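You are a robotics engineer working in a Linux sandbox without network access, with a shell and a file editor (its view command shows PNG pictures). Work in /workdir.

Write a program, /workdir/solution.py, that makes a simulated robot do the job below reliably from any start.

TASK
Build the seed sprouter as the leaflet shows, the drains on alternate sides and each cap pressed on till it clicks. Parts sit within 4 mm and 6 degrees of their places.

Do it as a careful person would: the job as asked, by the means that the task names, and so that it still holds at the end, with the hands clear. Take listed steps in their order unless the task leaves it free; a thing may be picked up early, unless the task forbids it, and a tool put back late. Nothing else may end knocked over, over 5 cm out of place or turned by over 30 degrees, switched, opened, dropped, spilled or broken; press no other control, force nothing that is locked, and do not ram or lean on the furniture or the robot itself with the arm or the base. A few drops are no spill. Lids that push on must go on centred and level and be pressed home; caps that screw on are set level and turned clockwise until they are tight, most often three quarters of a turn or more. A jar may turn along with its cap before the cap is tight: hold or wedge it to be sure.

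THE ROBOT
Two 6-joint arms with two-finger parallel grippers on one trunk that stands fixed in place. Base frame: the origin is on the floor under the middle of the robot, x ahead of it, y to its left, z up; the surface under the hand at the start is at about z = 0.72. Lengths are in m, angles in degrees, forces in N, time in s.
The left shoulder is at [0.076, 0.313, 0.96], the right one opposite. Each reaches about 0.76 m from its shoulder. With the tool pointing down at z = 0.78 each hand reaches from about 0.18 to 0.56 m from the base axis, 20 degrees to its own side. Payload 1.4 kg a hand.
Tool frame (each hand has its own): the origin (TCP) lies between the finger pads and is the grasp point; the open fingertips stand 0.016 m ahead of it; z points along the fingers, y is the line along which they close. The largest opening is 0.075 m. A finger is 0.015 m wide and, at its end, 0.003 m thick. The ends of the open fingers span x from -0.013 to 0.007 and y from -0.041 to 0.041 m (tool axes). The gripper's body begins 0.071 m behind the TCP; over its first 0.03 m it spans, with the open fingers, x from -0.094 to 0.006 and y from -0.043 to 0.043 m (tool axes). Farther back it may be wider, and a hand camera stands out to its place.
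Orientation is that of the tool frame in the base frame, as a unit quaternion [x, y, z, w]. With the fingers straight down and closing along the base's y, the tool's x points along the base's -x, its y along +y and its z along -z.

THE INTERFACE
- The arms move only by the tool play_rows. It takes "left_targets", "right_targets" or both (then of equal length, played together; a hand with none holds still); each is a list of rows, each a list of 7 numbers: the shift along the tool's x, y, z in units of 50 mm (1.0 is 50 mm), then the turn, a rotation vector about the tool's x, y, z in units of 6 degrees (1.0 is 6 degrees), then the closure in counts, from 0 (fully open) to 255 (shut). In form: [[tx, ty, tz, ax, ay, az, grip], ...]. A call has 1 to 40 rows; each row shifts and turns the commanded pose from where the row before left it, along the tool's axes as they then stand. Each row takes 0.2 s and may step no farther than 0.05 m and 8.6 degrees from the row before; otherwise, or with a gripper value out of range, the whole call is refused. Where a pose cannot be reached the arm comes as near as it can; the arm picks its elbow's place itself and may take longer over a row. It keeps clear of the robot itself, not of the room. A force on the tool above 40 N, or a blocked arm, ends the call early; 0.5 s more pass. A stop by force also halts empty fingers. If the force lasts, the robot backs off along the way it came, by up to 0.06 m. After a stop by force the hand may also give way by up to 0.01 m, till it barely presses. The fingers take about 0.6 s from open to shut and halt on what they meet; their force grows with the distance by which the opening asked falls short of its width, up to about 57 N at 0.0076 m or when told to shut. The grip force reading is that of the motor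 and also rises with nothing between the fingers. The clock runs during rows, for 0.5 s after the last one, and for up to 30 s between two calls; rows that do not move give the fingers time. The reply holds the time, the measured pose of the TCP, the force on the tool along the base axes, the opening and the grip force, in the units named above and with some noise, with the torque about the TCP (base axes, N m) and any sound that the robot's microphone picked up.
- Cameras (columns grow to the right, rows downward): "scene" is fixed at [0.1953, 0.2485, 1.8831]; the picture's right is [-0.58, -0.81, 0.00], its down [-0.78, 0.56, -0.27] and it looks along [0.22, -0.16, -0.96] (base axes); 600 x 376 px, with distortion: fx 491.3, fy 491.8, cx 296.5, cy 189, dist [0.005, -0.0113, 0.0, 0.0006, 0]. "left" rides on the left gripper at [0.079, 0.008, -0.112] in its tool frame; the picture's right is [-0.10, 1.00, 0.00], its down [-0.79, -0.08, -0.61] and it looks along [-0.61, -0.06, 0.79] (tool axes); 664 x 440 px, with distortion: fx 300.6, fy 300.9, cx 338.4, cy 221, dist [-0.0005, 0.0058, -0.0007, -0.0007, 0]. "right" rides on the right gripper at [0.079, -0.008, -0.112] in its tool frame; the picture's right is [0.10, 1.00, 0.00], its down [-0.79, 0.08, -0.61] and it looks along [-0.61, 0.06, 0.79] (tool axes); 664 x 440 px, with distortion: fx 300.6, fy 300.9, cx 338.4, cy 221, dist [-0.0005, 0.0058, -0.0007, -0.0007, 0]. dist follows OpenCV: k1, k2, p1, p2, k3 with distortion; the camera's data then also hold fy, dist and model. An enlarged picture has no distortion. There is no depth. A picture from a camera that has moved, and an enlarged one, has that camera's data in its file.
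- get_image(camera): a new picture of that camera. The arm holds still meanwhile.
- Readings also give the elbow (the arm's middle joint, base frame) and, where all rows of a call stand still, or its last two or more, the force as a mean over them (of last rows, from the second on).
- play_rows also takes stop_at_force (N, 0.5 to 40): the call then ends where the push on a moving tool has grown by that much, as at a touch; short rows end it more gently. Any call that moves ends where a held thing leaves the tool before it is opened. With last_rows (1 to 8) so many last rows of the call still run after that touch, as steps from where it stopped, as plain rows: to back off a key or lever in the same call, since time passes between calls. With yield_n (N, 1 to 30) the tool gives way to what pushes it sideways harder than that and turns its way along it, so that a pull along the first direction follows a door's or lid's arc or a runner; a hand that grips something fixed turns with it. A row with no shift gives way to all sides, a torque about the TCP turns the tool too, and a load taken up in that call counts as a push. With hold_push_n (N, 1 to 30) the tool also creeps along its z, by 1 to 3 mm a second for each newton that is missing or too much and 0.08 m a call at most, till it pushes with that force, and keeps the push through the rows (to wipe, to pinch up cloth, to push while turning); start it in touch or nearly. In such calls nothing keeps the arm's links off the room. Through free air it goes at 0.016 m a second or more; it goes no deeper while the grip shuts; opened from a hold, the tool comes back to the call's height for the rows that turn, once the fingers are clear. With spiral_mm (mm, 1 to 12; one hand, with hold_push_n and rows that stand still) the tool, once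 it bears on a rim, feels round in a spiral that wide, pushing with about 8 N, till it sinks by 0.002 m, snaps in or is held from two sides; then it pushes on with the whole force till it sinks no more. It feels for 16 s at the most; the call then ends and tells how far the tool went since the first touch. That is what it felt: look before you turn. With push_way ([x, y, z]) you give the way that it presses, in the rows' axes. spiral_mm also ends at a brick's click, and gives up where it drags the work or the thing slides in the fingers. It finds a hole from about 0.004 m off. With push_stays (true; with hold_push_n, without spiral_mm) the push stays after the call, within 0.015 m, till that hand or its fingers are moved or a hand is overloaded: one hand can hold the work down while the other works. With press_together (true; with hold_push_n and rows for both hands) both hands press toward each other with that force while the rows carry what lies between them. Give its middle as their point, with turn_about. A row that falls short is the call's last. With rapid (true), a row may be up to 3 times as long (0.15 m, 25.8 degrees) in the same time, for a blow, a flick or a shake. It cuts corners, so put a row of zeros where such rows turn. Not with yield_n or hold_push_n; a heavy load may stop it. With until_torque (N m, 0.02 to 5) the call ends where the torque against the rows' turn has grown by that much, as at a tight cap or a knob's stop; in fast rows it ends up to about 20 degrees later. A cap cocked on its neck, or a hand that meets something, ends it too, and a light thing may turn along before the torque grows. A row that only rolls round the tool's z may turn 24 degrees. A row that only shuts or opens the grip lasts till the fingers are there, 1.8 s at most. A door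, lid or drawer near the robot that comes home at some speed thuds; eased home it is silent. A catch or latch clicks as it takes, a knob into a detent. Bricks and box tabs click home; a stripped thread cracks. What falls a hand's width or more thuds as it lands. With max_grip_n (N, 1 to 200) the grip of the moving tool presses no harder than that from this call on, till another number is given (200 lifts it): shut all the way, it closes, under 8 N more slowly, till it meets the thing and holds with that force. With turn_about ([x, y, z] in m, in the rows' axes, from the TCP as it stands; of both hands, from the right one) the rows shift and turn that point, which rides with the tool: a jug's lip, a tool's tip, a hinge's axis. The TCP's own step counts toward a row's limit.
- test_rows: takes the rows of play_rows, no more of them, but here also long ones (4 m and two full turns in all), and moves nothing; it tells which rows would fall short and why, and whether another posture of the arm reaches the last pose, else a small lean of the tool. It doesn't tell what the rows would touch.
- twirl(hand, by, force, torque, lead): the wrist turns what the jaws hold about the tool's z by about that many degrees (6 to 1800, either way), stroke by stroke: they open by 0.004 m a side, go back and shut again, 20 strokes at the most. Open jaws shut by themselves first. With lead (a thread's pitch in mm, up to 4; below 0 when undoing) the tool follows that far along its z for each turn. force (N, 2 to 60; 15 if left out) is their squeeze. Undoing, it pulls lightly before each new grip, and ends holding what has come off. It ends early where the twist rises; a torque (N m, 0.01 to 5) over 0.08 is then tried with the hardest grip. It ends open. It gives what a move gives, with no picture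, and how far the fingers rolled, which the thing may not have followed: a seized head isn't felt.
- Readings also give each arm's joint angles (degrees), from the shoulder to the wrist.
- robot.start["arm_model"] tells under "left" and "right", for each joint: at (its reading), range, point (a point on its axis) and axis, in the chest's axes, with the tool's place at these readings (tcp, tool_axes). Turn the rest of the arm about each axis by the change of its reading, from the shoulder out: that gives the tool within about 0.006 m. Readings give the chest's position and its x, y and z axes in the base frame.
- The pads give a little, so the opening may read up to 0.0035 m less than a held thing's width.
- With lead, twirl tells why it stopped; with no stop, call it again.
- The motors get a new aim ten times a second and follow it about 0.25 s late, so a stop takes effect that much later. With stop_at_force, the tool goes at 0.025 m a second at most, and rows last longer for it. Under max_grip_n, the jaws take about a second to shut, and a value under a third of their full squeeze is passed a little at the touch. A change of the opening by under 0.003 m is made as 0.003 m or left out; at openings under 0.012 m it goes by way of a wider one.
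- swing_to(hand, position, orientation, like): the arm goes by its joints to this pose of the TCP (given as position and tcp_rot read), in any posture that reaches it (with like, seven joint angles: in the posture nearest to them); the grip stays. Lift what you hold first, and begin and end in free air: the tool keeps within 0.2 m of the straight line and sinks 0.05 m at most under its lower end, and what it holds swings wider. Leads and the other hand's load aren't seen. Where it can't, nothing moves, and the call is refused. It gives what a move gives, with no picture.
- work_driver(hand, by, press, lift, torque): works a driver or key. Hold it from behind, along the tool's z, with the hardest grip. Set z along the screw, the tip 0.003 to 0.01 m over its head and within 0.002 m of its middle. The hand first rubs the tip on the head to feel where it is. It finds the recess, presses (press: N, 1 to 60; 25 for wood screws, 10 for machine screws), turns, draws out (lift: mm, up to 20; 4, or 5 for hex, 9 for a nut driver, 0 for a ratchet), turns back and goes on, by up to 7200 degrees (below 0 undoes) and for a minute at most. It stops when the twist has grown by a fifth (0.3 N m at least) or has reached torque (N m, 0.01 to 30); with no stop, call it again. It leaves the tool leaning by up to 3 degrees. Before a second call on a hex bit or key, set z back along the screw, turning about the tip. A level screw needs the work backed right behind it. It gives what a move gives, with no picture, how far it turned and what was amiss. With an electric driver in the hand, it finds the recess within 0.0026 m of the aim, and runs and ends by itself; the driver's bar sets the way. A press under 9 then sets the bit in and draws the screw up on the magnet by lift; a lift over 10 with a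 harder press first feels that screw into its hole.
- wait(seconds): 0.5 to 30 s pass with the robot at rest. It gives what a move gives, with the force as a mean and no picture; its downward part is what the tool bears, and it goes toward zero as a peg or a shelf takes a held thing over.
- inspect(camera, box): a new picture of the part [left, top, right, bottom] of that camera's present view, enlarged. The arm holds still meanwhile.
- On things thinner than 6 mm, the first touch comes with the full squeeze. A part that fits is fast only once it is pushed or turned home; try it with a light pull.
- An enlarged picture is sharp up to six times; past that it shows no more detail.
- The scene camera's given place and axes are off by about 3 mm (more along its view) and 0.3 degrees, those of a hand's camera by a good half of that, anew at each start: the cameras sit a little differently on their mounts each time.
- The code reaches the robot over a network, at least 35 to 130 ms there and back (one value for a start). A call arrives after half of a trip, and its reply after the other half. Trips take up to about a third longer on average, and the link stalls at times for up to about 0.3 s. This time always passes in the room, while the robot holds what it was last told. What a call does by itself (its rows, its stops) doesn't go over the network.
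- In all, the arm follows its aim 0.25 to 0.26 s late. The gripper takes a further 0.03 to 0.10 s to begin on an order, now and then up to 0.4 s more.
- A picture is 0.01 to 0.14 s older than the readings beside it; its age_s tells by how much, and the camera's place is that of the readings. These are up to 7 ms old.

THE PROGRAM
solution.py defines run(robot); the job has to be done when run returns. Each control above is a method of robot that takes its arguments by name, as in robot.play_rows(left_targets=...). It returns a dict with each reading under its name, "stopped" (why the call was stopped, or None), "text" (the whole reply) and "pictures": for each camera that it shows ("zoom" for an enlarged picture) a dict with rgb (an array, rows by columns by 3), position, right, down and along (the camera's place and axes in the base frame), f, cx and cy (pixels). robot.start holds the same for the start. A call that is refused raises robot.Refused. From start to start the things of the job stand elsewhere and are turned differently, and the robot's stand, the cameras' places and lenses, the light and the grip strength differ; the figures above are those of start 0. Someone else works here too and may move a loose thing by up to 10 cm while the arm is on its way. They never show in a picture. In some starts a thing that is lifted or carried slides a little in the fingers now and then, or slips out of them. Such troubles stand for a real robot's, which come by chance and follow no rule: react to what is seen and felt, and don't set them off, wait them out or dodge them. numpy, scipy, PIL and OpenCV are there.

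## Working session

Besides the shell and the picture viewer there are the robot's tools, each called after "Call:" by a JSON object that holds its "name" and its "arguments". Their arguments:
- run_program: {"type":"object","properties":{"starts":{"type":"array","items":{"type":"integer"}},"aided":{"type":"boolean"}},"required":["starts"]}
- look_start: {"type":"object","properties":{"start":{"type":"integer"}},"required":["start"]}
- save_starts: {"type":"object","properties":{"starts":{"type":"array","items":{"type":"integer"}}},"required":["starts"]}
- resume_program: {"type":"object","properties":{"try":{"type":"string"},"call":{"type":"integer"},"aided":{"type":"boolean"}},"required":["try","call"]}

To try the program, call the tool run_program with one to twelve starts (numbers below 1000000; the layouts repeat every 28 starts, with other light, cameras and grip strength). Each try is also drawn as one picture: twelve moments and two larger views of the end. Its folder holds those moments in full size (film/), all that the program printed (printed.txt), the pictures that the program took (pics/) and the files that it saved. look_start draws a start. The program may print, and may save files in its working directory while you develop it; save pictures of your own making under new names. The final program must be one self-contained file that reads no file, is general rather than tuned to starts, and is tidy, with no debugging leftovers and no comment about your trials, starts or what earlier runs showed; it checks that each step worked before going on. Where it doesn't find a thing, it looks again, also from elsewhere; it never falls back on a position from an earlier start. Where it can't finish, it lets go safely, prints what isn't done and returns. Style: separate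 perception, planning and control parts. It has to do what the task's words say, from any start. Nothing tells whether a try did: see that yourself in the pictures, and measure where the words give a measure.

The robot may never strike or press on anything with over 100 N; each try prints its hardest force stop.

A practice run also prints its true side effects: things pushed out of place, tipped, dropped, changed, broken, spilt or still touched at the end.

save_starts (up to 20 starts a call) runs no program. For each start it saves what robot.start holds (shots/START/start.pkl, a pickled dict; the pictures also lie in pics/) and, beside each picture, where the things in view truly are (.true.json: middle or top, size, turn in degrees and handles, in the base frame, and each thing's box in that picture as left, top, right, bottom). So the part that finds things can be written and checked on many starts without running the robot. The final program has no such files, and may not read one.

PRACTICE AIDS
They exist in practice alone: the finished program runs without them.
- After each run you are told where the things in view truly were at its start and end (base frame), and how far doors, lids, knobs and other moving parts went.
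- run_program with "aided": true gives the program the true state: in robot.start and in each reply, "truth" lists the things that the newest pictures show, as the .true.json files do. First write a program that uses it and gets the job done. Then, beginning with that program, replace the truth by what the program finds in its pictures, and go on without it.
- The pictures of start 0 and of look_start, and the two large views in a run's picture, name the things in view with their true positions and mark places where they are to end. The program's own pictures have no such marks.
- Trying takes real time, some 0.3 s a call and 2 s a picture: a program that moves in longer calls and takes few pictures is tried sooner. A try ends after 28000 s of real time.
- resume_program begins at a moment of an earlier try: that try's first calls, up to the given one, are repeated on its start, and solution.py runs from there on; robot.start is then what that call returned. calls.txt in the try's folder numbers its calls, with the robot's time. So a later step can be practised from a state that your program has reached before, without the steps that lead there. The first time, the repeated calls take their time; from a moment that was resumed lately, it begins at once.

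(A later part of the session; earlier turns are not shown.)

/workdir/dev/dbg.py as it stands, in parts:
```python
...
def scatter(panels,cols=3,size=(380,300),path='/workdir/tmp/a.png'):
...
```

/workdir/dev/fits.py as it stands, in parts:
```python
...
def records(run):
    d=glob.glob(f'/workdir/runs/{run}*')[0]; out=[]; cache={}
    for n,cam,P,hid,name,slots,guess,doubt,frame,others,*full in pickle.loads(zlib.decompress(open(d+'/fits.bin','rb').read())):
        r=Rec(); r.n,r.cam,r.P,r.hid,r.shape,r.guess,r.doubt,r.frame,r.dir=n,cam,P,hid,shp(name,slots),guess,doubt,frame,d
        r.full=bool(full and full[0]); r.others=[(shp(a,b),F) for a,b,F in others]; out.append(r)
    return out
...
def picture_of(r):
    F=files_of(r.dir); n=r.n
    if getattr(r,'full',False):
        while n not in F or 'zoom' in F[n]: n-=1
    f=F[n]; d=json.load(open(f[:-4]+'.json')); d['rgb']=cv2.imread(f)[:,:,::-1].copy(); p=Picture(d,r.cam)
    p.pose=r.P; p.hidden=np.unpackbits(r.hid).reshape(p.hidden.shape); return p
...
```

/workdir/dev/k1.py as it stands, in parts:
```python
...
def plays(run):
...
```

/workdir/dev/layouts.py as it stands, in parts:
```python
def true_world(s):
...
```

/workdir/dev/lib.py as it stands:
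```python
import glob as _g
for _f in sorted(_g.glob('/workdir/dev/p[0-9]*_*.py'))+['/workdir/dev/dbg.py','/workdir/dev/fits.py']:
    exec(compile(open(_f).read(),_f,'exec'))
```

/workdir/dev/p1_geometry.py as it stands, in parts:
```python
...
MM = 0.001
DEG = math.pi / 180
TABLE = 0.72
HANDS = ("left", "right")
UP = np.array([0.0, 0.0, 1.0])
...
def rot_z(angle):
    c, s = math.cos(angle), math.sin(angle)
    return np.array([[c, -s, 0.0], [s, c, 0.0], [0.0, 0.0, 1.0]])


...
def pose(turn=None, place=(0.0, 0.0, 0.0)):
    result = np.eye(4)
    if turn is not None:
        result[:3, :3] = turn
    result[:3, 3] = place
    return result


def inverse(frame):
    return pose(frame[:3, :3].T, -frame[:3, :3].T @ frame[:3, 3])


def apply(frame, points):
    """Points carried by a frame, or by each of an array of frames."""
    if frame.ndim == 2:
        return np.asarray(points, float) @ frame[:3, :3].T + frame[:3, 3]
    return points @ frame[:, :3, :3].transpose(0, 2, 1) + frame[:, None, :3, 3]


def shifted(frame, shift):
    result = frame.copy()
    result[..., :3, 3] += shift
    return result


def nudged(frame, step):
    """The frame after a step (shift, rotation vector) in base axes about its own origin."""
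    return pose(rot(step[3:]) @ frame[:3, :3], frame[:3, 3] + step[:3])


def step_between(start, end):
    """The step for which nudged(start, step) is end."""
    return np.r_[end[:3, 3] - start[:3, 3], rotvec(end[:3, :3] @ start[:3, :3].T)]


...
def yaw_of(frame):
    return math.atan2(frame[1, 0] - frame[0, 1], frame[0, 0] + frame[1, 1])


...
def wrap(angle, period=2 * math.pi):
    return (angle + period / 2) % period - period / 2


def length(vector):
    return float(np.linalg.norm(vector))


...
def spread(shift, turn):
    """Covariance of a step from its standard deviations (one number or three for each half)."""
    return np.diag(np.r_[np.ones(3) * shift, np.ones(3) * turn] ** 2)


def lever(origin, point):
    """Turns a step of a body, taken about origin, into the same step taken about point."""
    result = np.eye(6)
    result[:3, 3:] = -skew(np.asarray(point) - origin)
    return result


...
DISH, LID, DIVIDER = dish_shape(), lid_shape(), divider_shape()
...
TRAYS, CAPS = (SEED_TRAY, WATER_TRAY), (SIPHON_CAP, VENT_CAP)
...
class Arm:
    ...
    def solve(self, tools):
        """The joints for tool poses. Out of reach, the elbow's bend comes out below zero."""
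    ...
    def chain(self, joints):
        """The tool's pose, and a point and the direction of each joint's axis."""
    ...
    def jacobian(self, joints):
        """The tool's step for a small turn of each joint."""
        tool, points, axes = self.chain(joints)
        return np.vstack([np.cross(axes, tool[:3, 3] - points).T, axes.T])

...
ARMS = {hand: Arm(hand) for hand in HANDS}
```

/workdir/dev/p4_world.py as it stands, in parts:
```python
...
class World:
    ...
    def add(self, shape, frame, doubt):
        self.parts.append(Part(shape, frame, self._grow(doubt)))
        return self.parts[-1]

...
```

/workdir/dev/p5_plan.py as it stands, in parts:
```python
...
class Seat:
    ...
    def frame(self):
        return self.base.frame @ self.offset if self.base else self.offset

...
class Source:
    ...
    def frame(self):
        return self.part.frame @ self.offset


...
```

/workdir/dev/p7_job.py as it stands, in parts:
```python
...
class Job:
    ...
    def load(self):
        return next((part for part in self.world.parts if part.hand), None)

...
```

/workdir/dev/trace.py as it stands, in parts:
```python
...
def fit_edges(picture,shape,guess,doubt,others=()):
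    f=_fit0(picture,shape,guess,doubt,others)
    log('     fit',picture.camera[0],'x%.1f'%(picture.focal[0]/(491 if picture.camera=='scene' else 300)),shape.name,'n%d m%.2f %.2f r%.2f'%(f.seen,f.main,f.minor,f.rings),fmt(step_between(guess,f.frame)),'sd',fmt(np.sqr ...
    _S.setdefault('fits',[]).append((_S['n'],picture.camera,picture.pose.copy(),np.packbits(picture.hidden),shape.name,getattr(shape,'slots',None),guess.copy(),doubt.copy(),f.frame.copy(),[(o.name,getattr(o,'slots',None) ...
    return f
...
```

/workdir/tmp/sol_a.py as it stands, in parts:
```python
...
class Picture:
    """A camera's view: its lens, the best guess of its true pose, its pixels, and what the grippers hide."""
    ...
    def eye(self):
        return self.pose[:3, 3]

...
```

```bash
cd /workdir/dev && cat layouts.py | head -30; cat > e1.py <<'EOF'
# e1.py run...: true tool error from refits of standing parts -> tmp/err_RUN.pkl
from lib import *
from k1 import plays
exec(open('layouts.py').read())
for run in sys.argv[1:]:
    start=int(run.split('start')[1])%28
    w=true_world(start); truth=[(p.shape,p.frame) for p in w.parts]
    dish=[F for s,F in truth if s is DISH][0]
    d=glob.glob(f'/workdir/runs/{run}*')[0]
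    P,S=pickle.loads(zlib.decompress(open(d+'/plays.bin','rb').read()))
    rd=lambda r,h: pose(Rotation.from_quat(r[h+'_tcp_rot']).as_matrix(),r[h+'_position'])
    mount={}
    for h in HANDS:
        j=json.load(open(d+'/pics/000_%s.json'%h)); j['rgb']=np.zeros((4,4,3),np.uint8); mount[h]=inverse(rd(S,h))@Picture(j,h).read_pose
    out=[]; seen=set(); last={}
    for r in records(run):
        if r.cam not in HANDS or r.shape in (DIVIDER,*CAPS) or (r.n,r.shape.name) in seen: continue
        before=[p for p in P if p[0]<=r.n]
        if not before: continue
        n,k,rep=before[-1]
        grip={h:([p[1][h+'_targets'][-1][6] for p in before if h+'_targets' in p[1]] or [0])[-1] for h in HANDS}
        holding={h:grip[h]==255 and rep[h+'_opening']>MM for h in HANDS}
        if any(holding[h] and length(np.array(rep[h+'_position'])-r.frame[:3,3])<0.1 and r.shape.name!='drip dish' and (r.frame[2,3]>rep[h+'_position'][2]-0.05) for h in HANDS): continue
        q=np.array(rep[r.cam+'_joint angles'])
        key=(r.cam,r.shape.name)
        if key in last and np.abs(q-last[key]).max()<2.0: continue
        p=picture_of(r)
        f=fit_edges(p,r.shape,r.frame,spread(2.5*MM,1.5*DEG),r.others)
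        if f.seen<90 or f.main<0.85 or f.minor<0.55: continue
        f=fit_edges(p,r.shape,f.frame,spread(1.5*MM,1.5*DEG),r.others)
        seen.add((r.n,r.shape.name)); last[key]=q
        z=r.frame[2,3]-TABLE; kind='table'
        if z>20*MM:
            k=round((z-39*MM)/(35*MM)); T=shifted(dish,(39+35*k)*MM*UP); kind='stack'; per=90*DEG
        else:
            c=[F for s,F in truth if s.name==r.shape.name and length((F-r.frame)[:2,3])<25*MM]
            if not c: continue
            T=c[0]; per=90*DEG
        T=T@pose(rot_z(per*round(wrap(yaw_of(r.frame)-yaw_of(T))/per)))
        if abs(wrap(yaw_of(T)-yaw_of(r.frame)))>5*DEG or length((T-r.frame)[:2,3])>25*MM: continue
        cam=T@inverse(f.frame)@p.pose
        read=p.read_pose@inverse(mount[r.cam]); tool=cam@inverse(mount[r.cam])
        out.append(dict(n=r.n,hand=r.cam,shape=r.shape.name,kind=kind,q=ARMS[r.cam].solve(read),read=read,tool=tool,est=p.pose@inverse(mount[r.cam]),info=f.information,T=T,holding=holding[r.cam],F=rep[r.cam+'_force']))
    pickle.dump(out,open('/workdir/tmp/err_%s.pkl'%run,'wb')); print(run,len(out),flush=True)
EOF
(python3 e1.py 017_start12 017_start4 017_start5 017_start6 017_start7 017_start8 > ../tmp/e1a.txt 2>&1 &) ; time python3 e1.py 017_start9 017_start10 017_start11 017_start28 017_start29 017_start31; cat ../tmp/e1a.txt
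```

```text
def true_world(s):
    st=pickle.load(open(f'/workdir/shots/{s}/start.pkl','rb')); w=World(st); th={}
    for f in glob.glob(f'/workdir/shots/{s}/pics/*.true.json'):
        for t in json.load(open(f))['things']: th[t['name'],tuple(t['centre'])]=t
    for t in th.values():
        if t['name'] in SHAPES and t['name']!='white tray divider': w.add(SHAPES[t['name']],truth_pose(t),spread(MM,DEG))
    if not w.loose(DISH): w.add(DISH,upright(.472,.1,TABLE,-90*DEG),spread(MM,DEG))
    return w
017_start9 67
017_start10 76
017_start11 78
017_start28 85
017_start29 69
017_start31 61
017_start12 189
017_start4 39
017_start5 76
017_start6 78
017_start7 64
real	3m11.366s
user	3m10.081s
sys	0m0.528s
```

```bash
cd /workdir/dev && sleep 20; cat > e2.py <<'EOF'
from lib import *
np.set_printoptions(precision=1,suppress=True,linewidth=200)
D=pickle.load(open('/workdir/tmp/err_%s.pkl'%sys.argv[1],'rb'))
for h in sys.argv[2:]:
    last=None
    for d in D:
        if d['hand']!=h: continue
        if last is not None and np.abs(d['q']-last).max()<6*DEG: continue
        last=d['q']
        e=step_between(d['read'],d['tool']); R=d['read'][:3,:3]
        print(d['n'],h[0],d['shape'][:5],d['kind'][0],np.round(d['q']/DEG).astype(int),'base',e[:3]/MM,e[3:]/DEG,'tool',R.T@e[3:]/DEG,'est',R.T@step_between(d['read'],d['est'])[3:]/DEG)
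EOF
python3 e2.py 017_start12 right | head -40; python3 e2.py 017_start4 left right
```

```text
72 r divid t [ -8 -17 102  76   2   1] base [ -4.6   6.3 -10.1] [2.9 9.4 2.4] tool [-2.   9.7 -2.1] est [-1.5  9.1  0.6]
109 r seed  s [ 26  36  56  52 -21 -27] base [  0.3 -23.9 -25.2] [-3.5  9.4  1.7] tool [-6.   7.7  2.8] est [-3.8  9.7  0.6]
199 r seed  s [ 34  23  73  49 -21 -32] base [  3.1 -28.3 -23. ] [-4.6  8.8  1.4] tool [-6.4  7.1  3.1] est [-4.8 10.1  1.6]
259 r seed  s [ 29  14  93  29 -29 -32] base [  5.5 -24.  -27.5] [-3.9  8.9  1.7] tool [-6.2  6.3  4.2] est [-5.3  9.   3.2]
310 r seed  s [ 31  14  75  56 -22 -37] base [  2.1 -23.9 -22.5] [-4.   9.   1.4] tool [-7.   6.3  3.3] est [-6.5  7.5  2.7]
325 r divid t [ 8 -4 87 88  4  2] base [-12.4  -4.2  -6.9] [0.6 7.6 1.4] tool [-1.5  7.4 -1.6] est [-3.2  8.9  0.3]
331 r divid t [  8  14 115  12   3   2] base [ -3.6  -7.5 -24.7] [-0.6 10.3  2.7] tool [-2.  10.3 -2.2] est [-2.4  9.2 -0.5]
336 r divid t [  8  20 120   1   2   2] base [ -3.3 -10.  -24.6] [-0.7 10.4  2.5] tool [-2.  10.4 -1.7] est [-1.2  9.9 -0.6]
339 r divid t [  8  26 121  -7   2   2] base [ -3.3  -8.5 -23.9] [-0.7 10.4  2.8] tool [-2.1 10.4 -2. ] est [-1.4 10.1 -0.6]
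412 r water t [ -7 -13  98  76   3   2] base [ -1.4   5.8 -10.5] [2.8 9.9 2.6] tool [-1.9 10.1 -2.5] est [-2.   9.9 -0.5]
439 r seed  s [29 26 52 77  3  2] base [ -2.  -21.6 -15.4] [-3.8  9.9  1.9] tool [-1.7 10.5 -1.6] est [-2.1  9.7 -0.4]
449 r water t [ 7 -4 86 88  3  3] base [-1.4 -7.  -2.9] [ 0.7 10.1  1.9] tool [-1.7 10.  -2. ] est [-1.7  9.8 -0.4]
462 r lid t [ 2 25 52 77  3  3] base [ -8.5  -2.2 -17.1] [ 1.3 10.3  1.5] tool [-1.6 10.3 -1.2] est [-2.   9.7 -0.4]
484 r water t [21 33 40 86  2  3] base [ -4.6 -19.2 -14.5] [-2.4 10.2  2.3] tool [-1.7 10.5 -2. ] est [-1.8  9.9 -0.4]
494 r water t [  6 -12  92  86   3   3] base [-2.4 -5.9 -5.6] [ 0.8 10.2  2. ] tool [-1.7 10.1 -2. ] est [-1.7  9.9 -0.4]
520 r water t [ 15  14 116  10   5   7] base [ -1.3 -13.8 -26.3] [-1.8 10.3  2.8] tool [-1.3 10.5 -2.5] est [-0.8 10.3 -1.1]
528 r water t [ 8 -4 85 89  2  4] base [-1.8 -6.8 -3. ] [ 0.4 10.2  2.2] tool [-1.6 10.1 -2.2] est [-1.6  9.7 -0.7]
532 r water t [41 -3 87 83  2  2] base [  4.7 -32.4  -5. ] [-5.1  9.2  2. ] tool [-2.2 10.3 -1.8] est [-1.3 10.4 -0.1]
549 r water t [30 25 53 76  3  2] base [ -0.4 -24.2 -16.5] [-4.1  9.8  2.4] tool [-1.8 10.5 -2.2] est [-1.7 10.1 -0.5]
571 r water t [ 4  0 82 89  2  3] base [-0.9 -4.5 -1.2] [ 1.2 10.   1.8] tool [-1.6 10.  -1.9] est [-1.7  9.5 -0.2]
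575 r lid t [41  1 83 85  2  2] base [  4.1 -27.3  -4.4] [-4.8  9.2  1. ] tool [-2.2 10.2 -0.8] est [-1.4 10.2  0.1]
593 r lid t [19 38 34 83  3  2] base [-11.6 -17.3 -24. ] [-2.1 11.1  1.6] tool [-1.6 11.2 -1.3] est [-1.6 10.1 -0.4]
897 r water t [ 8 -4 86 89  2  4] base [-1.4 -6.7 -2.5] [ 0.5 10.2  2.2] tool [-1.6 10.1 -2.2] est [-1.9  9.5 -0.5]
901 r water t [42 -2 85 84  2  3] base [  5.  -32.6  -4.9] [-5.2  9.1  2. ] tool [-2.1 10.4 -1.8] est [-1.1 10.4 -0.2]
910 r lid t [ 2 26 52 77  3  3] base [ -8.5  -2.5 -17.9] [ 1.2 10.4  1.5] tool [-1.6 10.4 -1.2] est [-1.4 10.2 -0.4]
919 r seed  s [30 26 51 77  3  3] base [  6.7 -21.1 -16.5] [-4.2  9.7  4.1] tool [-2.4 10.5 -3.7] est [-1.4 10.2 -0.5]
941 r divid t [21  0 82 86  2  3] base [ -3.6 -18.3  -5.6] [-1.4  9.8  1.2] tool [-1.8  9.7 -1.1] est [-1.6 10.2 -0.3]
946 r water t [38 -2 86 81  2  3] base [  3.1 -29.5  -6.1] [-4.7  9.5  2.2] tool [-2.1 10.4 -2. ] est [-1.3 10.4 -0.4]
955 r lid t [13 26 51 78  3  3] base [ -7.5 -10.2 -17.6] [-0.7 10.2  1.4] tool [-1.5 10.2 -1.1] est [-1.4 10.2 -0.4]
964 r seed  s [25 23 56 73  3  3] base [  6.4 -17.  -18. ] [-3.4 10.   4.1] tool [-2.4 10.4 -3.6] est [-1.4 10.2 -0.4]
991 r water t [ -7 -12  97  76   2   3] base [ -1.6   5.  -10.1] [2.6 9.9 2.5] tool [-1.7 10.2 -2.3] est [-2.1 10.  -0.4]
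1004 r water t [42 -2 86 83  2  3] base [  4.9 -32.7  -5.1] [-5.2  9.1  2. ] tool [-2.1 10.2 -1.9] est [-1.  10.3 -0.2]
1017 r seed  s [30 26 52 76  3  2] base [  6.5 -21.1 -16.3] [-4.3  9.7  4. ] tool [-2.4 10.5 -3.6] est [-1.4 10.2 -0.3]
1027 r water t [ 8 -2 84 88  2  4] base [-1.6 -7.4 -2.8] [ 0.5 10.1  1.9] tool [-1.5 10.  -1.9] est [-1.6  9.6 -0.1]
1040 r lid t [ 2 27 50 78  3  2] base [ -8.9  -2.4 -17.7] [ 1.2 10.4  1.5] tool [-1.7 10.4 -1.2] est [-1.4 10.2 -0.3]
1050 r water t [32  4 80 86  2  3] base [  2.4 -25.6  -3.1] [-3.5  9.8  1.9] tool [-2.1 10.2 -1.9] est [-1.2  9.9 -0.3]
1063 r water t [42 19 62 75  3  3] base [  5.  -33.  -15.1] [-5.9  8.9  2.4] tool [-1.9 10.6 -2.1] est [-1.4 10.2 -0.3]
1071 r water t [18 -2 85 90  2  4] base [  0.  -15.3  -0.3] [-1.1 10.1  1.8] tool [-1.7 10.  -1.8] est [-1.6 10.3 -0.1]
1085 r lid t [-2 16 66 68  3  2] base [ -7.    1.6 -19.3] [ 1.8 10.3  1.6] tool [-1.5 10.4 -1.2] est [-1.3 10.2 -0.3]
1091 r divid t [ 23  13 117  12  10  13] base [ -0.9 -21.8 -25.5] [-2.7 10.3  2. ] tool [-0.  10.6 -2.4] est [ 0.1 10.  -1.3]
15 l seed  t [-13   4  81  99  -1  -1] base [-1.3 -6.7 -1.3] [-2.4 -3.9 -1.4] tool [ 1.4 -4.3  1.4] est [ 1.  -4.1 -0. ]
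24 l seed  t [ 21   1  84 100  -2  -1] base [-0.4  3.7 -0.8] [-0.3 -4.7 -1.6] tool [ 1.9 -4.3  1.6] est [ 1.5 -4.2 -0.1]
34 l drip  t [-36  33  44  93  -1  -2] base [-5.9 -9.9  2.6] [-2.6 -2.6 -2.1] tool [ 1.1 -3.7  1.9] est [ 1.3 -4.1  1.2]
61 l seed  t [10 -8 95 87 -1 -2] base [-0.5  0.3  1.8] [-0.7 -4.5 -1.8] tool [ 1.7 -4.3  1.6] est [ 1.4 -4.1  2.1]
69 l seed  t [ 13  22 100  53   1  17] base [0.2 2.2 2.2] [-0.6 -4.6 -1.8] tool [ 0.4 -4.7  1.7] est [ 1.1 -4.3  2.2]
73 l seed  t [ 13  27 103  44   1  17] base [0.1 3.2 2.5] [-0.5 -4.6 -1.7] tool [ 0.2 -4.7  1.6] est [ 0.4 -4.5  2.3]
97 l seed  s [-37  53  46  77  -7 -38] base [-5.2 -7.7 -0.3] [-2.8 -2.3 -1.7] tool [ 3.1 -2.3  1.2] est [ 3.1 -2.3  1.7]
116 l seed  s [-22  13  73  69  11  20] base [-4.2 -4.8  7.4] [-1.9 -3.9 -2.1] tool [-0.3 -4.1  2.6] est [-0.  -4.1  2.8]
136 l seed  s [-13  25  69  69  20  42] base [-2.7 -2.1  6.2] [-1.7 -4.4 -1.7] tool [-1.9 -3.7  2.9] est [-0.6 -3.9  3.1]
178 l seed  s [-17  10  89  59  13  25] base [-2.2 -3.6  7.1] [-1.6 -4.3 -2. ] tool [-0.7 -4.1  2.7] est [-0.  -4.1  2.9]
217 l seed  t [11 -9 97 85  0 -1] base [-0.2  0.7  2.3] [-0.5 -4.5 -2. ] tool [ 1.7 -4.3  1.8] est [ 1.2 -4.   2.3]
46 r water t [41  4 81 95  1  0] base [-3.7  9.2 -3.9] [ 1.9 -1.  -0.7] tool [-0.8 -2.   0.7] est [-1.3 -2.6  0.5]
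50 r drip  t [29 30 46 91  1  1] base [-2.3  8.4 -1. ] [ 1.5 -1.2 -0.2] tool [-0.7 -1.8  0.4] est [-1.  -2.2  0.2]
54 r lid t [ 1 31 46 90  1  1] base [ 1.6  2.3 -1.2] [ 1.5 -2.3 -0.3] tool [-1.4 -2.3  0.7] est [-1.1 -2.1  0.1]
63 r divid t [-9 -9 96 86  1  1] base [ 4.4  3.7 -0. ] [ 0.7 -1.9 -0.2] tool [-1.  -1.8  0.4] est [-1.2 -2.2  0.9]
96 r seed  s [ 27  -6 107  52 -10 -19] base [-1.4  5.4  3.1] [ 1.4 -1.3  0.1] tool [ 0.  -1.9 -0.1] est [ 0.1 -1.8  0.4]
102 r water t [-11  14 112  47   3  19] base [ 4.1  0.6 -0.4] [ 1.  -2.7 -0.3] tool [-2.2 -1.8  0.6] est [-2.2 -2.1  1. ]
104 r divid t [-11  19 117  37   5  19] base [4.5 0.2 0. ] [ 1.1 -2.7 -0.4] tool [-2.3 -1.7  0.8] est [-2.  -1.9  1. ]
106 r divid t [-11  25 119  29   5  19] base [ 4.6 -0.2  0.2] [ 1.3 -2.8 -0.5] tool [-2.5 -1.7  0.9] est [-2.1 -1.8  1.2]
115 r seed  s [34 46 55 75  7 33] base [ 0.2  5.1 -2.9] [ 1.9 -1.1 -0.3] tool [-1.8 -1.1  0.7] est [-2.5 -1.8  1.2]
126 r seed  s [34 47 60 67  7 33] base [-6.2  4.4 -5.2] [ 1.9 -6.  -0.3] tool [-1.8 -6.   0.9] est [-1.7 -1.   1. ]
138 r seed  s [34 46 55 74  6 33] base [-0.3  5.2 -3.2] [ 1.9 -1.1 -0.2] tool [-1.8 -1.1  0.5] est [-1.8 -1.2  1. ]
160 r seed  s [34 47 60 66  8 33] base [-5.5  4.2 -4.8] [ 1.9 -5.3 -0.2] tool [-1.8 -5.3  0.8] est [-1.7 -1.   1.2]
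172 r seed  s [33 53 50 77  4 32] base [ 1.2  4.5 -2.5] [ 1.9 -1.7 -0.3] tool [-1.9 -1.7  0.4] est [-1.9 -2.3  1.2]
180 r seed  s [32 56 36 91  1 32] base [-0.1  5.4 -4.5] [ 1.7 -1.4 -0.5] tool [-1.7 -1.4  0.5] est [-2.  -1.6  1. ]
187 r seed  s [32 55 43 84  2 32] base [ 1.   3.8 -4.2] [ 1.8 -1.3 -0.7] tool [-1.8 -1.3  0.8] est [-1.8 -1.   1.1]
```

```bash
cd /workdir/dev && cat > e3.py <<'EOF'
from lib import *
np.set_printoptions(precision=1,suppress=True,linewidth=220)
def rows(d,extra):
    arm=ARMS[d['hand']]; J=arm.jacobian(d['q']); R=d['read'][:3,:3]
    cols=[J]
    if 'mount' in extra: cols.append(block_diag(R,R))
    return np.hstack(cols)
ALL={}
for f in sorted(glob.glob('/workdir/tmp/err_*.pkl')):
    D=pickle.load(open(f,'rb'))
    for h in HANDS:
        S=[];last=None
        for d in D:
            if d['hand']==h and (last is None or np.abs(d['q']-last).max()>4*DEG): S.append(d); last=d['q']
        ALL[f.split('start')[1][:-4],h]=S
def fit(S,extra=('mount',),mount_sd=(2*MM,0.25*DEG)):
    arm=ARMS[S[0]['hand']]; x=np.zeros(12); w=np.ones(len(S))
    for it in range(6):
        A=[];b=[];res=[]
        for d,wi in zip(S,w):
            model=arm.chain(d['q']+x[:6])[0]@nudged(pose(),x[6:])
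            e=step_between(model,d['tool']); R=model[:3,:3]
            M=np.hstack([arm.jacobian(d['q']+x[:6]),block_diag(R,R)])
            # weights: fit information about the part, moved to the tool
            L=lever(d['T'][:3,3],model[:3,3]); C=L@(np.linalg.inv(0.3*d['info'])+spread((1 if d['kind']=='table' else 2.5)*MM*np.array([1,1,.4]),np.array([.1,.1,.5 if d['kind']=='table' else 1])*DEG))@L.T+spread(.7*MM,.2*DEG)
            W=np.linalg.cholesky(np.linalg.inv(C)).T; A.append(wi*W@M); b.append(wi*W@e); res.append((e,length(W@e)))
        pr=np.r_[np.full(6,1/(8*DEG)),np.full(3,1/mount_sd[0]),np.full(3,1/mount_sd[1])]
        x+=np.linalg.lstsq(np.vstack(A+[np.diag(pr)]),np.r_[np.concatenate(b),-pr*x],rcond=None)[0]
        if it>=2: w=np.array([1/math.sqrt(1+(r[1]/4)**2) for r in res])
    return x,res
if __name__=='__main__':
  X=[]
  for k,S in ALL.items():
    x,res=fit(S); E=np.array([r[0] for r in res]); X.append(x)
    print('%3s %s n%3d'%(k[0],k[1][0],len(S)),'joints',x[:6]/DEG,'mount',x[6:9]/MM,x[9:]/DEG,'res',np.median(np.abs(E[:,:3]),0)*1.48/MM,np.median(np.abs(E[:,3:]),0)*1.48/DEG,'chi %.1f'%np.median([r[1] for r in res]))
  X=np.array(X); print(X[:,:6].mean(0)/DEG,X[:,:6].std(0)/DEG); print(np.round(np.corrcoef(X[:,:6].T),2))
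EOF
python3 e3.py
```

```text
 10 l n 28 joints [ 1.   2.1 -2.3  3.   1.1  0.2] mount [ 2.6 -1.3 -0.9] [-0.   0.3  0. ] res [5.4 4.6 2.7] [0.6 0.4 0.4] chi 4.1
 10 r n 30 joints [ 0.6  0.7 -0.3  0.6  1.8  2. ] mount [-3.5  2.5 -0.7] [-0.   0.2 -0. ] res [3.8 4.4 1.2] [0.5 0.3 0.5] chi 3.0
 11 l n 34 joints [ 0.9  1.4 -1.   2.1  0.3 -0.4] mount [-3.5 -0.8 -1.4] [0.1 0.3 0. ] res [3.6 5.2 3.3] [0.2 0.2 0.4] chi 3.1
 11 r n 29 joints [-0.2  0.2  0.4 -1.  -1.  -2.5] mount [-0.1  1.4 -2.9] [ 0.1 -0.1 -0. ] res [1.9 1.4 1.3] [0.2 0.2 0.4] chi 1.7
 12 l n102 joints [-0.1  0.7  0.2  0.7 -0.3  2.5] mount [-2.  -0.6  1. ] [-0.1  0.1  0. ] res [2.9 3.9 1. ] [0.4 0.3 0.7] chi 2.6
 12 r n 41 joints [-1.7  4.9 -4.4  9.1 -1.9 -2.5] mount [-10.   -2.3   3.2] [-0.4  0.5  0. ] res [ 7.5 10.   3.3] [0.3 0.4 1.5] chi 6.8
 28 l n 35 joints [ 0.3  1.  -0.6  1.5  0.4 -0.7] mount [ 0.5 -0.3 -0.9] [0.2 0.3 0. ] res [4.5 6.3 2.2] [0.7 0.2 0.3] chi 3.3
 28 r n 30 joints [-0.4  1.3 -0.9  3.5  2.   0.4] mount [-5.   6.4  2.2] [ 0.3  0.2 -0.1] res [5.2 3.6 3.9] [0.3 0.2 0.6] chi 4.7
 29 l n 28 joints [ 0.4 -0.6  1.2 -2.4  0.9 -1. ] mount [ 1.9  1.3 -0. ] [ 0.1 -0.6 -0. ] res [2.5 1.8 0.7] [0.5 0.2 0.4] chi 2.4
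 29 r n 29 joints [-0.7  1.3 -1.2  1.6  0.5  0.9] mount [-3.3  3.9  3.8] [-0.1  0.1 -0. ] res [2.1 1.6 1.4] [0.4 0.2 0.3] chi 2.2
 31 l n 27 joints [ 0.1 -0.4  1.2 -2.4  0.9  0.8] mount [ 2.7 -0.6 -2.8] [ 0.1 -0.4  0. ] res [4.3 4.4 1.6] [0.4 0.4 0.5] chi 3.2
 31 r n 22 joints [-0.1  1.2 -0.9  1.7  1.4 -3.3] mount [-2.2  3.4  0.4] [ 0.1  0.2 -0. ] res [2.4 1.8 3. ] [0.1 0.1 0.5] chi 2.5
  4 l n 12 joints [-0.  -1.3  1.3 -3.6  1.4  2. ] mount [ 8.3  0.4 -2.7] [-0.  -0.5 -0. ] res [2.9 5.1 2.6] [0.4 0.4 0.4] chi 3.2
  4 r n 15 joints [-0.   0.3 -0.1 -1.8 -1.   0.3] mount [ 3.4 -0.8 -0.7] [-0.3 -0.4  0. ] res [1.6 1.5 1.4] [0.4 0.3 0.2] chi 2.1
  5 l n 29 joints [ 0.3  1.2 -0.9  1.7  1.1  1.2] mount [-2.8 -0.   0.3] [-0.1  0.2  0. ] res [4.9 4.5 2.5] [0.4 0.2 0.3] chi 3.4
  5 r n 29 joints [-1.3  2.6 -3.   4.7 -0.2  0.5] mount [-2.9  3.2  2.7] [-0.3  0.2 -0. ] res [2.5 3.6 3.1] [0.5 0.2 1.1] chi 4.0
  6 l n 33 joints [-0.5 -2.1  3.2 -5.8 -0.1  0. ] mount [ 5.7 -4.2 -2.9] [-0.  -0.4  0.1] res [8.7 3.6 4.1] [0.4 0.2 0.2] chi 4.5
  6 r n 31 joints [ 0.6  0.   0.  -1.3  2.3  4.5] mount [ 4.4  2.2 -3.5] [ 0.1 -0.4 -0. ] res [2.  2.2 2.4] [0.2 0.1 0.4] chi 2.3
  7 l n 31 joints [ 1.3 -1.3  2.9 -3.5  1.6 -3.7] mount [-1.7 -0.7 -1.9] [-0.   0.1  0. ] res [3.9 1.8 2.3] [0.2 0.2 0.2] chi 2.7
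  7 r n 23 joints [-0.4  1.5 -1.3  1.1  0.5 -2. ] mount [-1.7  3.1 -1.7] [-0.2  0.1 -0. ] res [1.1 1.7 1.2] [0.2 0.1 0.3] chi 1.6
  8 l n 27 joints [-1.4 -1.2  1.9 -2.9 -1.7  3.6] mount [ 3.5  0.9 -4.4] [-0. -0. -0.] res [2.4 1.7 2.2] [0.3 0.2 0.3] chi 2.3
  8 r n 29 joints [ 0.4  0.2 -0.2  0.6  1.8  2.5] mount [ 0.8 -0.2 -3.2] [-0.2  0.3  0. ] res [0.8 0.8 0.6] [0.1 0.2 0.6] chi 1.2
  9 l n 28 joints [-0.5  0.8 -0.6  0.8 -2.   0.8] mount [ 0.7 -1.8  2.7] [0.  0.3 0. ] res [1.6 1.5 1.7] [0.3 0.2 0.5] chi 2.4
  9 r n 23 joints [-0.7 -0.6  1.  -1.4 -1.4  0.3] mount [ 0.7 -0.3 -0.9] [-0.3 -0.1  0. ] res [5.3 2.1 2.4] [0.2 0.2 0.3] chi 2.5
[-0.1  0.6 -0.2  0.3  0.3  0.3] [0.7 1.5 1.7 3.1 1.3 2. ]
[[ 1.  -0.3  0.3 -0.3  0.7 -0. ]
 [-0.3  1.  -1.   1.  -0.1 -0.2]
 [ 0.3 -1.   1.  -1.   0.1  0.1]
 [-0.3  1.  -1.   1.  -0.1 -0.2]
 [ 0.7 -0.1  0.1 -0.1  1.   0.1]
 [-0.  -0.2  0.1 -0.2  0.1  1. ]]
```

```bash
cd /workdir/dev && cat > e4.py <<'EOF'
from e3 import *
def model(d,x):
    arm=ARMS[d['hand']]; T=arm.chain(d['q']+x[:6])[0]@nudged(pose(),x[6:12])
    B=pose(None,arm.base); return B@nudged(pose(),x[12:18])@inverse(B)@T
def jac(d,x,model=model):
    T=model(d,x); return np.array([step_between(T,model(d,x+1e-6*e))/1e-6 for e in np.eye(len(x))]).T
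def fit(S,sd,model=model):
    x=np.zeros(len(sd)); w=np.ones(len(S))
    for it in range(6):
        A=[];b=[];res=[]
        for d,wi in zip(S,w):
            T=model(d,x); e=step_between(T,d['tool']); M=jac(d,x,model)
            L=lever(d['T'][:3,3],T[:3,3]); C=L@(np.linalg.inv(0.3*d['info'])+spread((1 if d['kind']=='table' else 2.5)*MM*np.array([1,1,.4]),np.array([.1,.1,.5 if d['kind']=='table' else 1])*DEG))@L.T+spread(.7*MM,.2*DEG)
            W=np.linalg.cholesky(np.linalg.inv(C)).T; A.append(wi*W@M); b.append(wi*W@e); res.append((e,length(W@e)))
        x+=np.linalg.lstsq(np.vstack(A+[np.diag(1/sd)]),np.r_[np.concatenate(b),-x/sd],rcond=None)[0]
        if it>=2: w=np.array([1/math.sqrt(1+(r[1]/4)**2) for r in res])
    return x,res
if __name__=='__main__':
  sd=np.r_[[8*DEG]*6,[2*MM]*3,[.25*DEG]*3,[50*MM]*3,[float(sys.argv[1])*DEG]*3]
  X=[]
  for k,S in ALL.items():
    x,res=fit(S,sd); E=np.array([r[0] for r in res]); X.append(x)
    print('%3s %s'%(k[0],k[1][0]),'j',x[:6]/DEG,'m',x[6:9]/MM,'base',x[12:15]/MM,x[15:]/DEG,'res',np.median(np.abs(E[:,:3]),0)*1.48/MM,np.median(np.abs(E[:,3:]),0)*1.48/DEG,'chi %.1f'%np.median([r[1] for r in res]))
  X=np.array(X); print(X[:,:6].mean(0)/DEG,X[:,:6].std(0)/DEG); print(np.round(np.corrcoef(X[:,:6].T),2))
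  pickle.dump((list(ALL),X),open('/workdir/tmp/X.pkl','wb'))
EOF
python3 e4.py 0.01
```

```text
 10 l j [ 0.6 -0.   0.3  2.6  1.1 -0.1] m [ 2.  -2.5 -2.6] base [12.6  0.4 -3.8] [ 0. -0.  0.] res [1.3 1.5 1.1] [0.6 0.4 0.5] chi 2.5
 10 r j [ 0.5 -0.3  0.4  1.1  1.8  1.7] m [-1.9  0.8 -1. ] base [ 8.1  1.9 -2.7] [-0. -0.  0.] res [0.8 2.  1. ] [0.5 0.3 0.3] chi 1.8
 11 l j [ 0.4 -0.2  0.7  2.4  0.3 -0.7] m [-1.2 -0.9 -3.9] base [12.8 -0.8 -4.5] [-0. -0.  0.] res [0.9 1.7 0.7] [0.3 0.2 0.3] chi 1.3
 11 r j [-0.4  0.3  0.3 -1.1 -1.  -2.6] m [ 0.1  1.4 -2. ] base [-0.9  0.6  1.2] [-0. -0. -0.] res [1.6 1.5 1.5] [0.2 0.2 0.4] chi 1.7
 12 l j [-0.1  0.1 -0.6  2.3 -0.4  2.6] m [ 1.7 -0.7  0.4] base [ 9.  -1.2 -6.6] [ 0. -0. -0.] res [1.4 2.4 0.8] [0.4 0.3 0.6] chi 1.7
 12 r j [-0.3  0.5  0.4  9.5 -2.  -1.8] m [ 1.3  1.2 -2.7] base [39.6 -6.2 -5.7] [-0. -0. -0.] res [2.5 1.8 0.6] [0.2 0.2 0.7] chi 2.0
 28 l j [ 0.1  0.   0.2  2.   0.6 -0.7] m [ 2.3 -0.3 -2.5] base [ 9.8  1.3 -4. ] [ 0. -0.  0.] res [1.  1.1 1.3] [0.6 0.3 0.2] chi 1.7
 28 r j [ 0.4  0.5 -0.5  4.4  2.   0.6] m [ 1.4  3.  -1.9] base [16.4  3.  -4.7] [-0. -0.  0.] res [1.4 1.9 1.2] [0.3 0.1 0.4] chi 1.4
 29 l j [ 0.4 -0.2  1.  -2.7  0.9 -1.1] m [-0.5 -0.8  0.2] base [-5.3  2.7  1.2] [ 0. -0.  0.] res [0.9 1.1 0.6] [0.5 0.2 0.3] chi 1.9
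 29 r j [-0.1  0.7 -0.6  1.7  0.4  1.2] m [-1.5  2.   0.6] base [ 7.6 -0.4 -3.3] [-0. -0. -0.] res [1.4 0.8 0.8] [0.4 0.3 0.4] chi 1.7
 31 l j [ 0.5  0.7 -0.7 -2.1  1.   1. ] m [ 0.6 -1.5 -2.2] base [-9.9  0.7 -0.4] [ 0. -0.  0.] res [1.1 1.3 1.5] [0.3 0.3 0.6] chi 2.0
 31 r j [ 0.2  0.4 -0.3  2.2  1.4 -3.2] m [-0.8  1.  -2. ] base [ 7.1  2.9 -4.4] [-0. -0.  0.] res [1.8 2.2 0.9] [0.2 0.2 0.7] chi 1.6
  4 l j [ 0.4  0.1 -0.1 -4.   1.6  2.1] m [ 1.7 -1.9 -1.4] base [-15.2   1.2   1.9] [ 0. -0.  0.] res [1.  0.8 0.7] [0.3 0.3 0.2] chi 1.3
  4 r j [-0.2  0.5 -0.2 -2.2 -1.   0.3] m [ 0.3  3.1 -0.3] base [-7.  -3.   0.9] [-0. -0. -0.] res [0.8 1.8 0.8] [0.4 0.3 0.1] chi 1.5
  5 l j [ 0.3  0.1 -0.1  2.3  1.1  1.4] m [0.3 0.7 0.3] base [10.2 -0.5 -3.2] [-0. -0.  0.] res [0.8 1.2 0.8] [0.3 0.2 0.2] chi 1.3
  5 r j [ 0.2  1.   0.3  3.3 -0.3  1.3] m [1.  4.6 0. ] base [20.6 -8.8  2.8] [-0. -0.  0.] res [1.4 1.7 0.7] [0.5 0.3 0.4] chi 1.8
  6 l j [-0.1  0.1  0.3 -5.6 -0.1  0.3] m [-0.2 -1.8 -2.8] base [-20.6   0.8   0.6] [ 0. -0. -0.] res [1.5 1.2 0.8] [0.2 0.1 0.2] chi 1.5
  6 r j [ 0.6  0.2 -0.7 -1.1  2.4  4.5] m [ 0.2  0.2 -2.8] base [-8.2 -0.  -2.3] [-0. -0.  0.] res [0.8 0.9 0.6] [0.3 0.1 0.3] chi 1.3
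  7 l j [ 0.6  0.3  0.5 -3.   1.6 -4.2] m [-0.5  2.3  0.4] base [-8.6  4.6  3.1] [ 0. -0.  0.] res [1.  1.2 0.7] [0.3 0.2 0.2] chi 1.3
  7 r j [-0.2  0.7 -0.3  1.   0.5 -1.9] m [ 0.   1.5 -2.6] base [ 5.6  2.4 -1. ] [-0. -0. -0.] res [1.5 1.8 1.3] [0.1 0.1 0.3] chi 1.5
  8 l j [-0.6 -0.2  0.9 -2.9 -1.7  4.1] m [ 2.1 -0.2 -3.8] base [-7.3 -4.2  2.8] [-0. -0. -0.] res [1.2 1.  0.6] [0.2 0.1 0.4] chi 1.1
  8 r j [0.7 0.  0.2 0.4 1.7 2.7] m [ 1.7  0.1 -2.5] base [ 2.5 -2.2  1.5] [-0. -0.  0.] res [1.  0.6 0.3] [0.1 0.1 0.6] chi 1.1
  9 l j [-0.7  0.2 -0.2  1.3 -2.   0.8] m [ 0.3 -0.9 -0.8] base [ 5.  -1.  -5.6] [ 0. -0. -0.] res [0.9 1.4 1.2] [0.4 0.1 0.5] chi 2.1
  9 r j [-0.3  0.2 -0.3 -1.2 -1.5  0.7] m [ 0.3 -0.7 -1.1] base [-6.  -4.5 -1.1] [-0. -0. -0.] res [1.  1.7 0.7] [0.1 0.1 0.3] chi 1.0
[0.1 0.2 0.  0.5 0.3 0.4] [0.4 0.3 0.5 3.2 1.3 2.1]
[[ 1.  -0.1  0.  -0.   0.9  0. ]
 [-0.1  1.  -0.5  0.3 -0.1 -0.2]
 [ 0.  -0.5  1.  -0.1 -0.2 -0.2]
 [-0.   0.3 -0.1  1.  -0.1 -0.1]
 [ 0.9 -0.1 -0.2 -0.1  1.   0.1]
 [ 0.  -0.2 -0.2 -0.1  0.1  1. ]]
```

```bash
cd /workdir/dev && cat > e5.py <<'EOF'
from e4 import *
keys,X=pickle.load(open('/workdir/tmp/X.pkl','rb'))
np.set_printoptions(precision=2)
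A=np.c_[X[:,3:6]/DEG,np.ones(len(X))]
for name,i,u in (('j1',0,DEG),('j2',1,DEG),('j3',2,DEG),('mx',6,MM),('my',7,MM),('mz',8,MM),('bx',12,MM),('by',13,MM),('bz',14,MM)):
    c,*_=np.linalg.lstsq(A,X[:,i]/u,rcond=None); print(name,c,'rest %.2f'%np.std(X[:,i]/u-A@c))
def torques(d):
    arm=ARMS[d['hand']]; T,P,Ax=arm.chain(d['q']); com=apply(T,[-0.035,0,-0.10]); g=np.array([0,0,-9.8])
    return np.array([np.cross(com-P[j],0.8*g)@Ax[j] for j in range(6)])
pan={k:[] for k in range(9)}
for k,x in zip(keys,X):
    S=ALL[k]; arm=ARMS[k[1]]
    R=[];Tq=[];Q=[]
    for d in S:
        e=step_between(model(d,x),d['tool']); J=arm.jacobian(d['q']+x[:6])
        R.append(np.linalg.solve(J[3:,3:],e[3:])/DEG); Tq.append(torques(d)); Q.append(d['q']/DEG)
    R=np.clip(np.array(R),-2,2);Tq=np.array(Tq);Q=np.array(Q)
    for j in range(3):
        pan[j].append((Tq[:,3+j],R[:,j])); pan[3+j].append((Q[:,3+j],R[:,j])); pan[6+j].append((Q[:,0],R[:,j]))
scatter([('r%d vs %s'%(4+j%3,('tau','q','swing')[j//3]),pan[j]) for j in range(9)])
EOF
rm -f ../tmp/a.png; python3 e5.py
```

```text
j1 [ 0.01  0.27 -0.    0.02] rest 0.17
j2 [ 0.02 -0.02 -0.03  0.25] rest 0.32
j3 [-0.03 -0.07 -0.06  0.1 ] rest 0.45
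mx [ 0.06 -0.14  0.19  0.4 ] rest 1.06
my [ 0.16  0.03 -0.13  0.37] rest 1.62
mz [-0.02  0.03 -0.05 -1.51] rest 1.35
bx [ 3.92 -0.44 -0.26  1.73] rest 2.33
by [-0.3   1.49 -0.67 -0.56] rest 1.79
bz [-0.67 -0.09 -0.1  -1.2 ] rest 2.12
```

View /workdir/tmp/a.png

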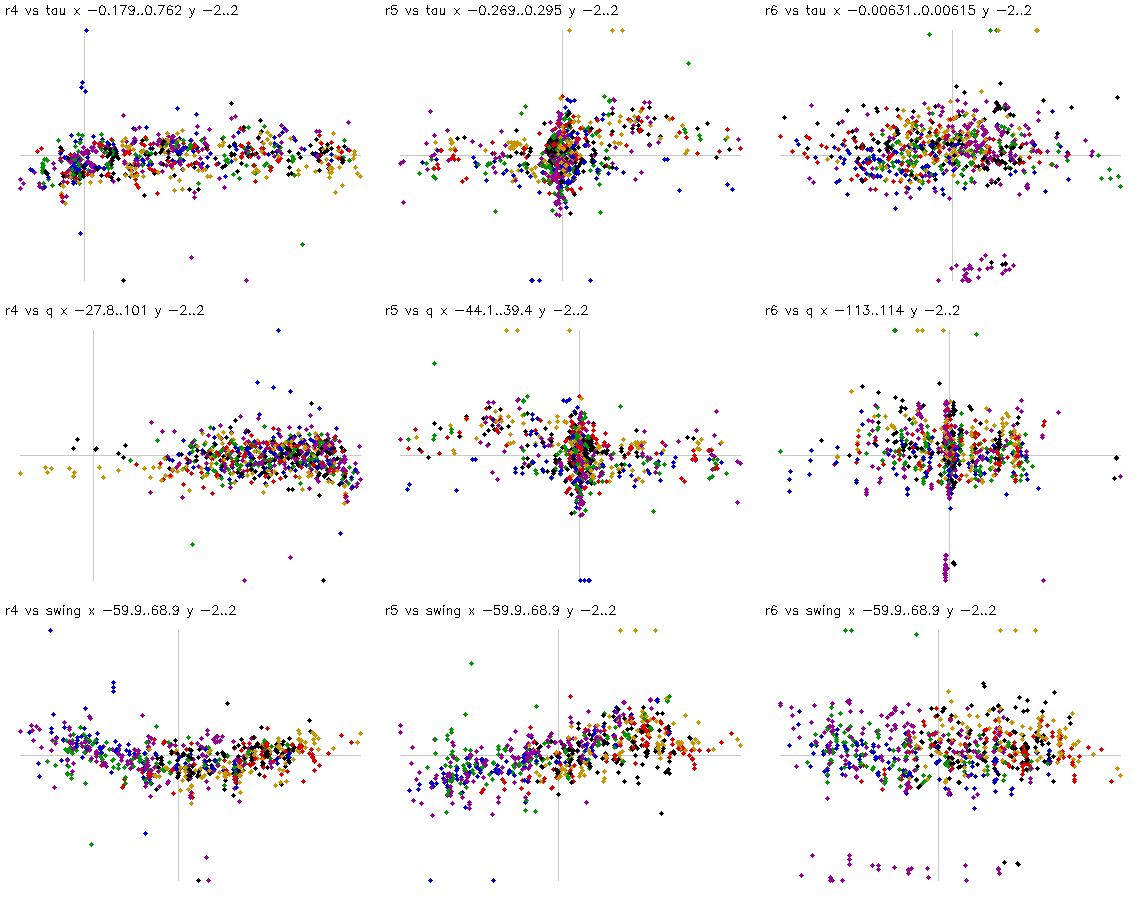

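```bash
cd /workdir/dev && python3 e4.py 0.6 | cut -c1-200 | head -25; rm -f ../tmp/a.png; python3 e5.py
```

```text
 10 l j [ 0.4  1.  -0.   2.9  1.4 -0.5] m [ 1.1 -1.6 -1.6] base [11.3  1.6 -4.5] [ 0.1 -1.2  0. ] res [0.8 0.6 0.5] [0.1 0.1 0.2] chi 0.9
 10 r j [0.5 0.7 0.2 1.1 1.7 1.7] m [-1.9  0.4 -1.1] base [ 7.2  1.3 -2.9] [ 0.1 -0.9  0. ] res [0.5 1.6 0.6] [0.2 0.2 0.4] chi 1.2
 11 l j [ 0.4  0.3  0.7  2.3  0.5 -0.8] m [-1.1 -0.6 -3.7] base [12.2 -0.5 -4.7] [-0.  -0.6  0. ] res [0.7 1.4 0.3] [0.1 0.2 0.3] chi 1.1
 11 r j [-0.4  0.7  0.4 -1.1 -1.4 -2.4] m [-0.2  0.8 -1.9] base [-1.6  0.4  0.1] [-0.2 -0.8 -0. ] res [1.4 1.  0.4] [0.1 0.1 0.2] chi 1.0
 12 l j [-0.1  0.9 -0.4  2.  -0.4  2.5] m [ 1.3 -0.4 -0. ] base [ 7.6 -1.1 -7.1] [-0.1 -0.9 -0. ] res [1.2 3.1 0.6] [0.1 0.2 0.6] chi 1.3
 12 r j [-0.3  0.1  0.4  9.5 -2.3 -1.8] m [ 1.6  0.4 -3. ] base [40.2 -5.9 -6. ] [-0.4  0.2 -0. ] res [2.6 1.6 0.9] [0.2 0.1 0.7] chi 1.8
 28 l j [ 0.2  1.2  0.1  2.   0.8 -0.8] m [ 1.4  0.3 -2.9] base [ 8.2  1.2 -3.8] [ 0.2 -1.1  0. ] res [0.9 1.  0.4] [0.2 0.1 0.3] chi 1.0
 28 r j [ 0.5  1.1 -0.4  4.1  1.7  1. ] m [ 1.2  2.1 -1.2] base [15.3  2.5 -5.1] [-0.1 -0.9  0. ] res [0.8 1.3 0.7] [0.2 0.1 0.2] chi 0.9
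 29 l j [ 0.3  1.   0.9 -3.   1.  -1.3] m [-0.6  0.3 -0.3] base [-7.5  2.4  0.1] [ 0.1 -1.2  0. ] res [0.6 0.7 0.7] [0.1 0.2 0.3] chi 0.9
 29 r j [-0.   1.  -0.4  1.7 -0.   1.5] m [-1.9  0.3  1.2] base [ 7.   0.1 -4.7] [-0.2 -0.9 -0. ] res [1.2 0.7 0.5] [0.1 0.1 0.3] chi 0.9
 31 l j [ 0.2  1.  -0.6 -2.   1.2  0.7] m [-0.8 -0.2 -0.8] base [-10.9   1.3  -1.8] [ 0.1 -0.7  0. ] res [1.3 1.1 0.5] [0.1 0.1 0.7] chi 1.2
 31 r j [ 0.2  1.1 -0.4  2.   0.8 -2.8] m [-0.6 -0.  -1.2] base [ 6.4  1.7 -4. ] [-0.4 -0.9  0. ] res [1.1 0.6 0.4] [0.1 0.2 0.6] chi 1.1
  4 l j [ 0.3  0.5  0.1 -4.   1.9  1.9] m [ 0.9 -1.3 -1.2] base [-15.9   1.8   0.8] [ 0.3 -0.8  0. ] res [0.6 1.  0.3] [0.1 0.1 0.2] chi 0.7
  4 r j [-0.3  0.9 -0.3 -2.  -1.5  0.3] m [-0.2  1.2 -0.2] base [-7.8 -1.4 -1.6] [-0.3 -0.9 -0. ] res [0.4 0.6 0.5] [0.1 0.1 0.2] chi 0.6
  5 l j [ 0.2  0.8 -0.   2.1  1.1  1.3] m [-0.1  1.2  0.3] base [ 8.7 -0.4 -3.4] [ 0.  -0.8  0. ] res [0.5 1.2 0.3] [0.1 0.2 0.2] chi 0.9
  5 r j [ 0.   1.3  0.1  3.8 -0.9  1.5] m [ 0.1  1.2 -0.2] base [18.  -4.7 -2.8] [-0.2 -1.1  0. ] res [0.7 1.3 0.3] [0.1 0.1 0.4] chi 1.1
  6 l j [-0.   0.7  0.3 -5.7  0.1  0.2] m [-0.5 -1.7 -2.3] base [-22.    0.9   0.5] [ 0.1 -0.8 -0. ] res [1.4 1.1 0.5] [0.1 0.1 0.2] chi 1.0
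  6 r j [ 0.5  1.  -0.9 -1.2  2.1  4.6] m [ 0.5  0.  -3. ] base [-9.2 -0.2 -2.9] [-0.  -0.8  0. ] res [0.8 0.9 0.3] [0.1 0.1 0.2] chi 0.9
  7 l j [ 0.6  0.9  0.1 -2.6  1.7 -4.2] m [-1.1  2.9  0. ] base [-9.2  4.3  1. ] [ 0.2 -0.6  0. ] res [0.9 1.1 0.4] [0.1 0.1 0.2] chi 0.9
  7 r j [-0.1  0.8 -0.1  0.9 -0.2 -1.4] m [-0.7  0.5 -1. ] base [ 5.   1.7 -1.1] [-0.4 -0.8 -0. ] res [0.6 1.  0.4] [0.2 0.1 0.2] chi 0.8
  8 l j [-0.7  0.1  0.8 -3.  -1.8  4.1] m [ 2.1 -0.1 -4. ] base [-7.6 -3.9  2.9] [-0.1 -0.2 -0. ] res [1.2 0.9 0.5] [0.1 0.2 0.4] chi 0.9
  8 r j [0.7 0.  0.2 0.4 1.7 2.7] m [ 1.7  0.  -2.4] base [ 2.4 -2.1  1.3] [-0.1 -0.1  0. ] res [1.  0.8 0.3] [0.1 0.2 0.6] chi 1.1
  9 l j [-0.7  0.9 -0.2  1.3 -1.6  0.6] m [-0.1 -0.2 -0.6] base [ 4.3 -0.7 -6.2] [ 0.1 -0.9 -0. ] res [0.9 1.4 0.5] [0.1 0.1 0.5] chi 1.1
  9 r j [-0.3  0.6 -0.3 -1.1 -1.6  0.7] m [ 0.2 -1.  -1.2] base [-6.2 -4.6 -1.7] [-0.  -0.4 -0. ] res [0.9 1.5 0.3] [0.1 0.1 0.2] chi 0.9
[0.1 0.8 0.  0.4 0.2 0.4] [0.4 0.3 0.4 3.2 1.4 2.1]
j1 [ 0.02  0.27 -0.02  0.02] rest 0.12
j2 [ 0.    0.06 -0.03  0.77] rest 0.32
j3 [-0.02 -0.07 -0.05  0.05] rest 0.41
mx [ 0.09 -0.11  0.21  0.  ] rest 0.98
my [ 0.07  0.09 -0.14  0.19] rest 0.98
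mz [-0.02  0.07 -0.09 -1.32] rest 1.28
bx [ 3.95 -0.48 -0.2   0.81] rest 1.94
by [-0.23  1.26 -0.57 -0.17] rest 1.22
bz [-0.64 -0.06 -0.09 -2.08] rest 1.73
```

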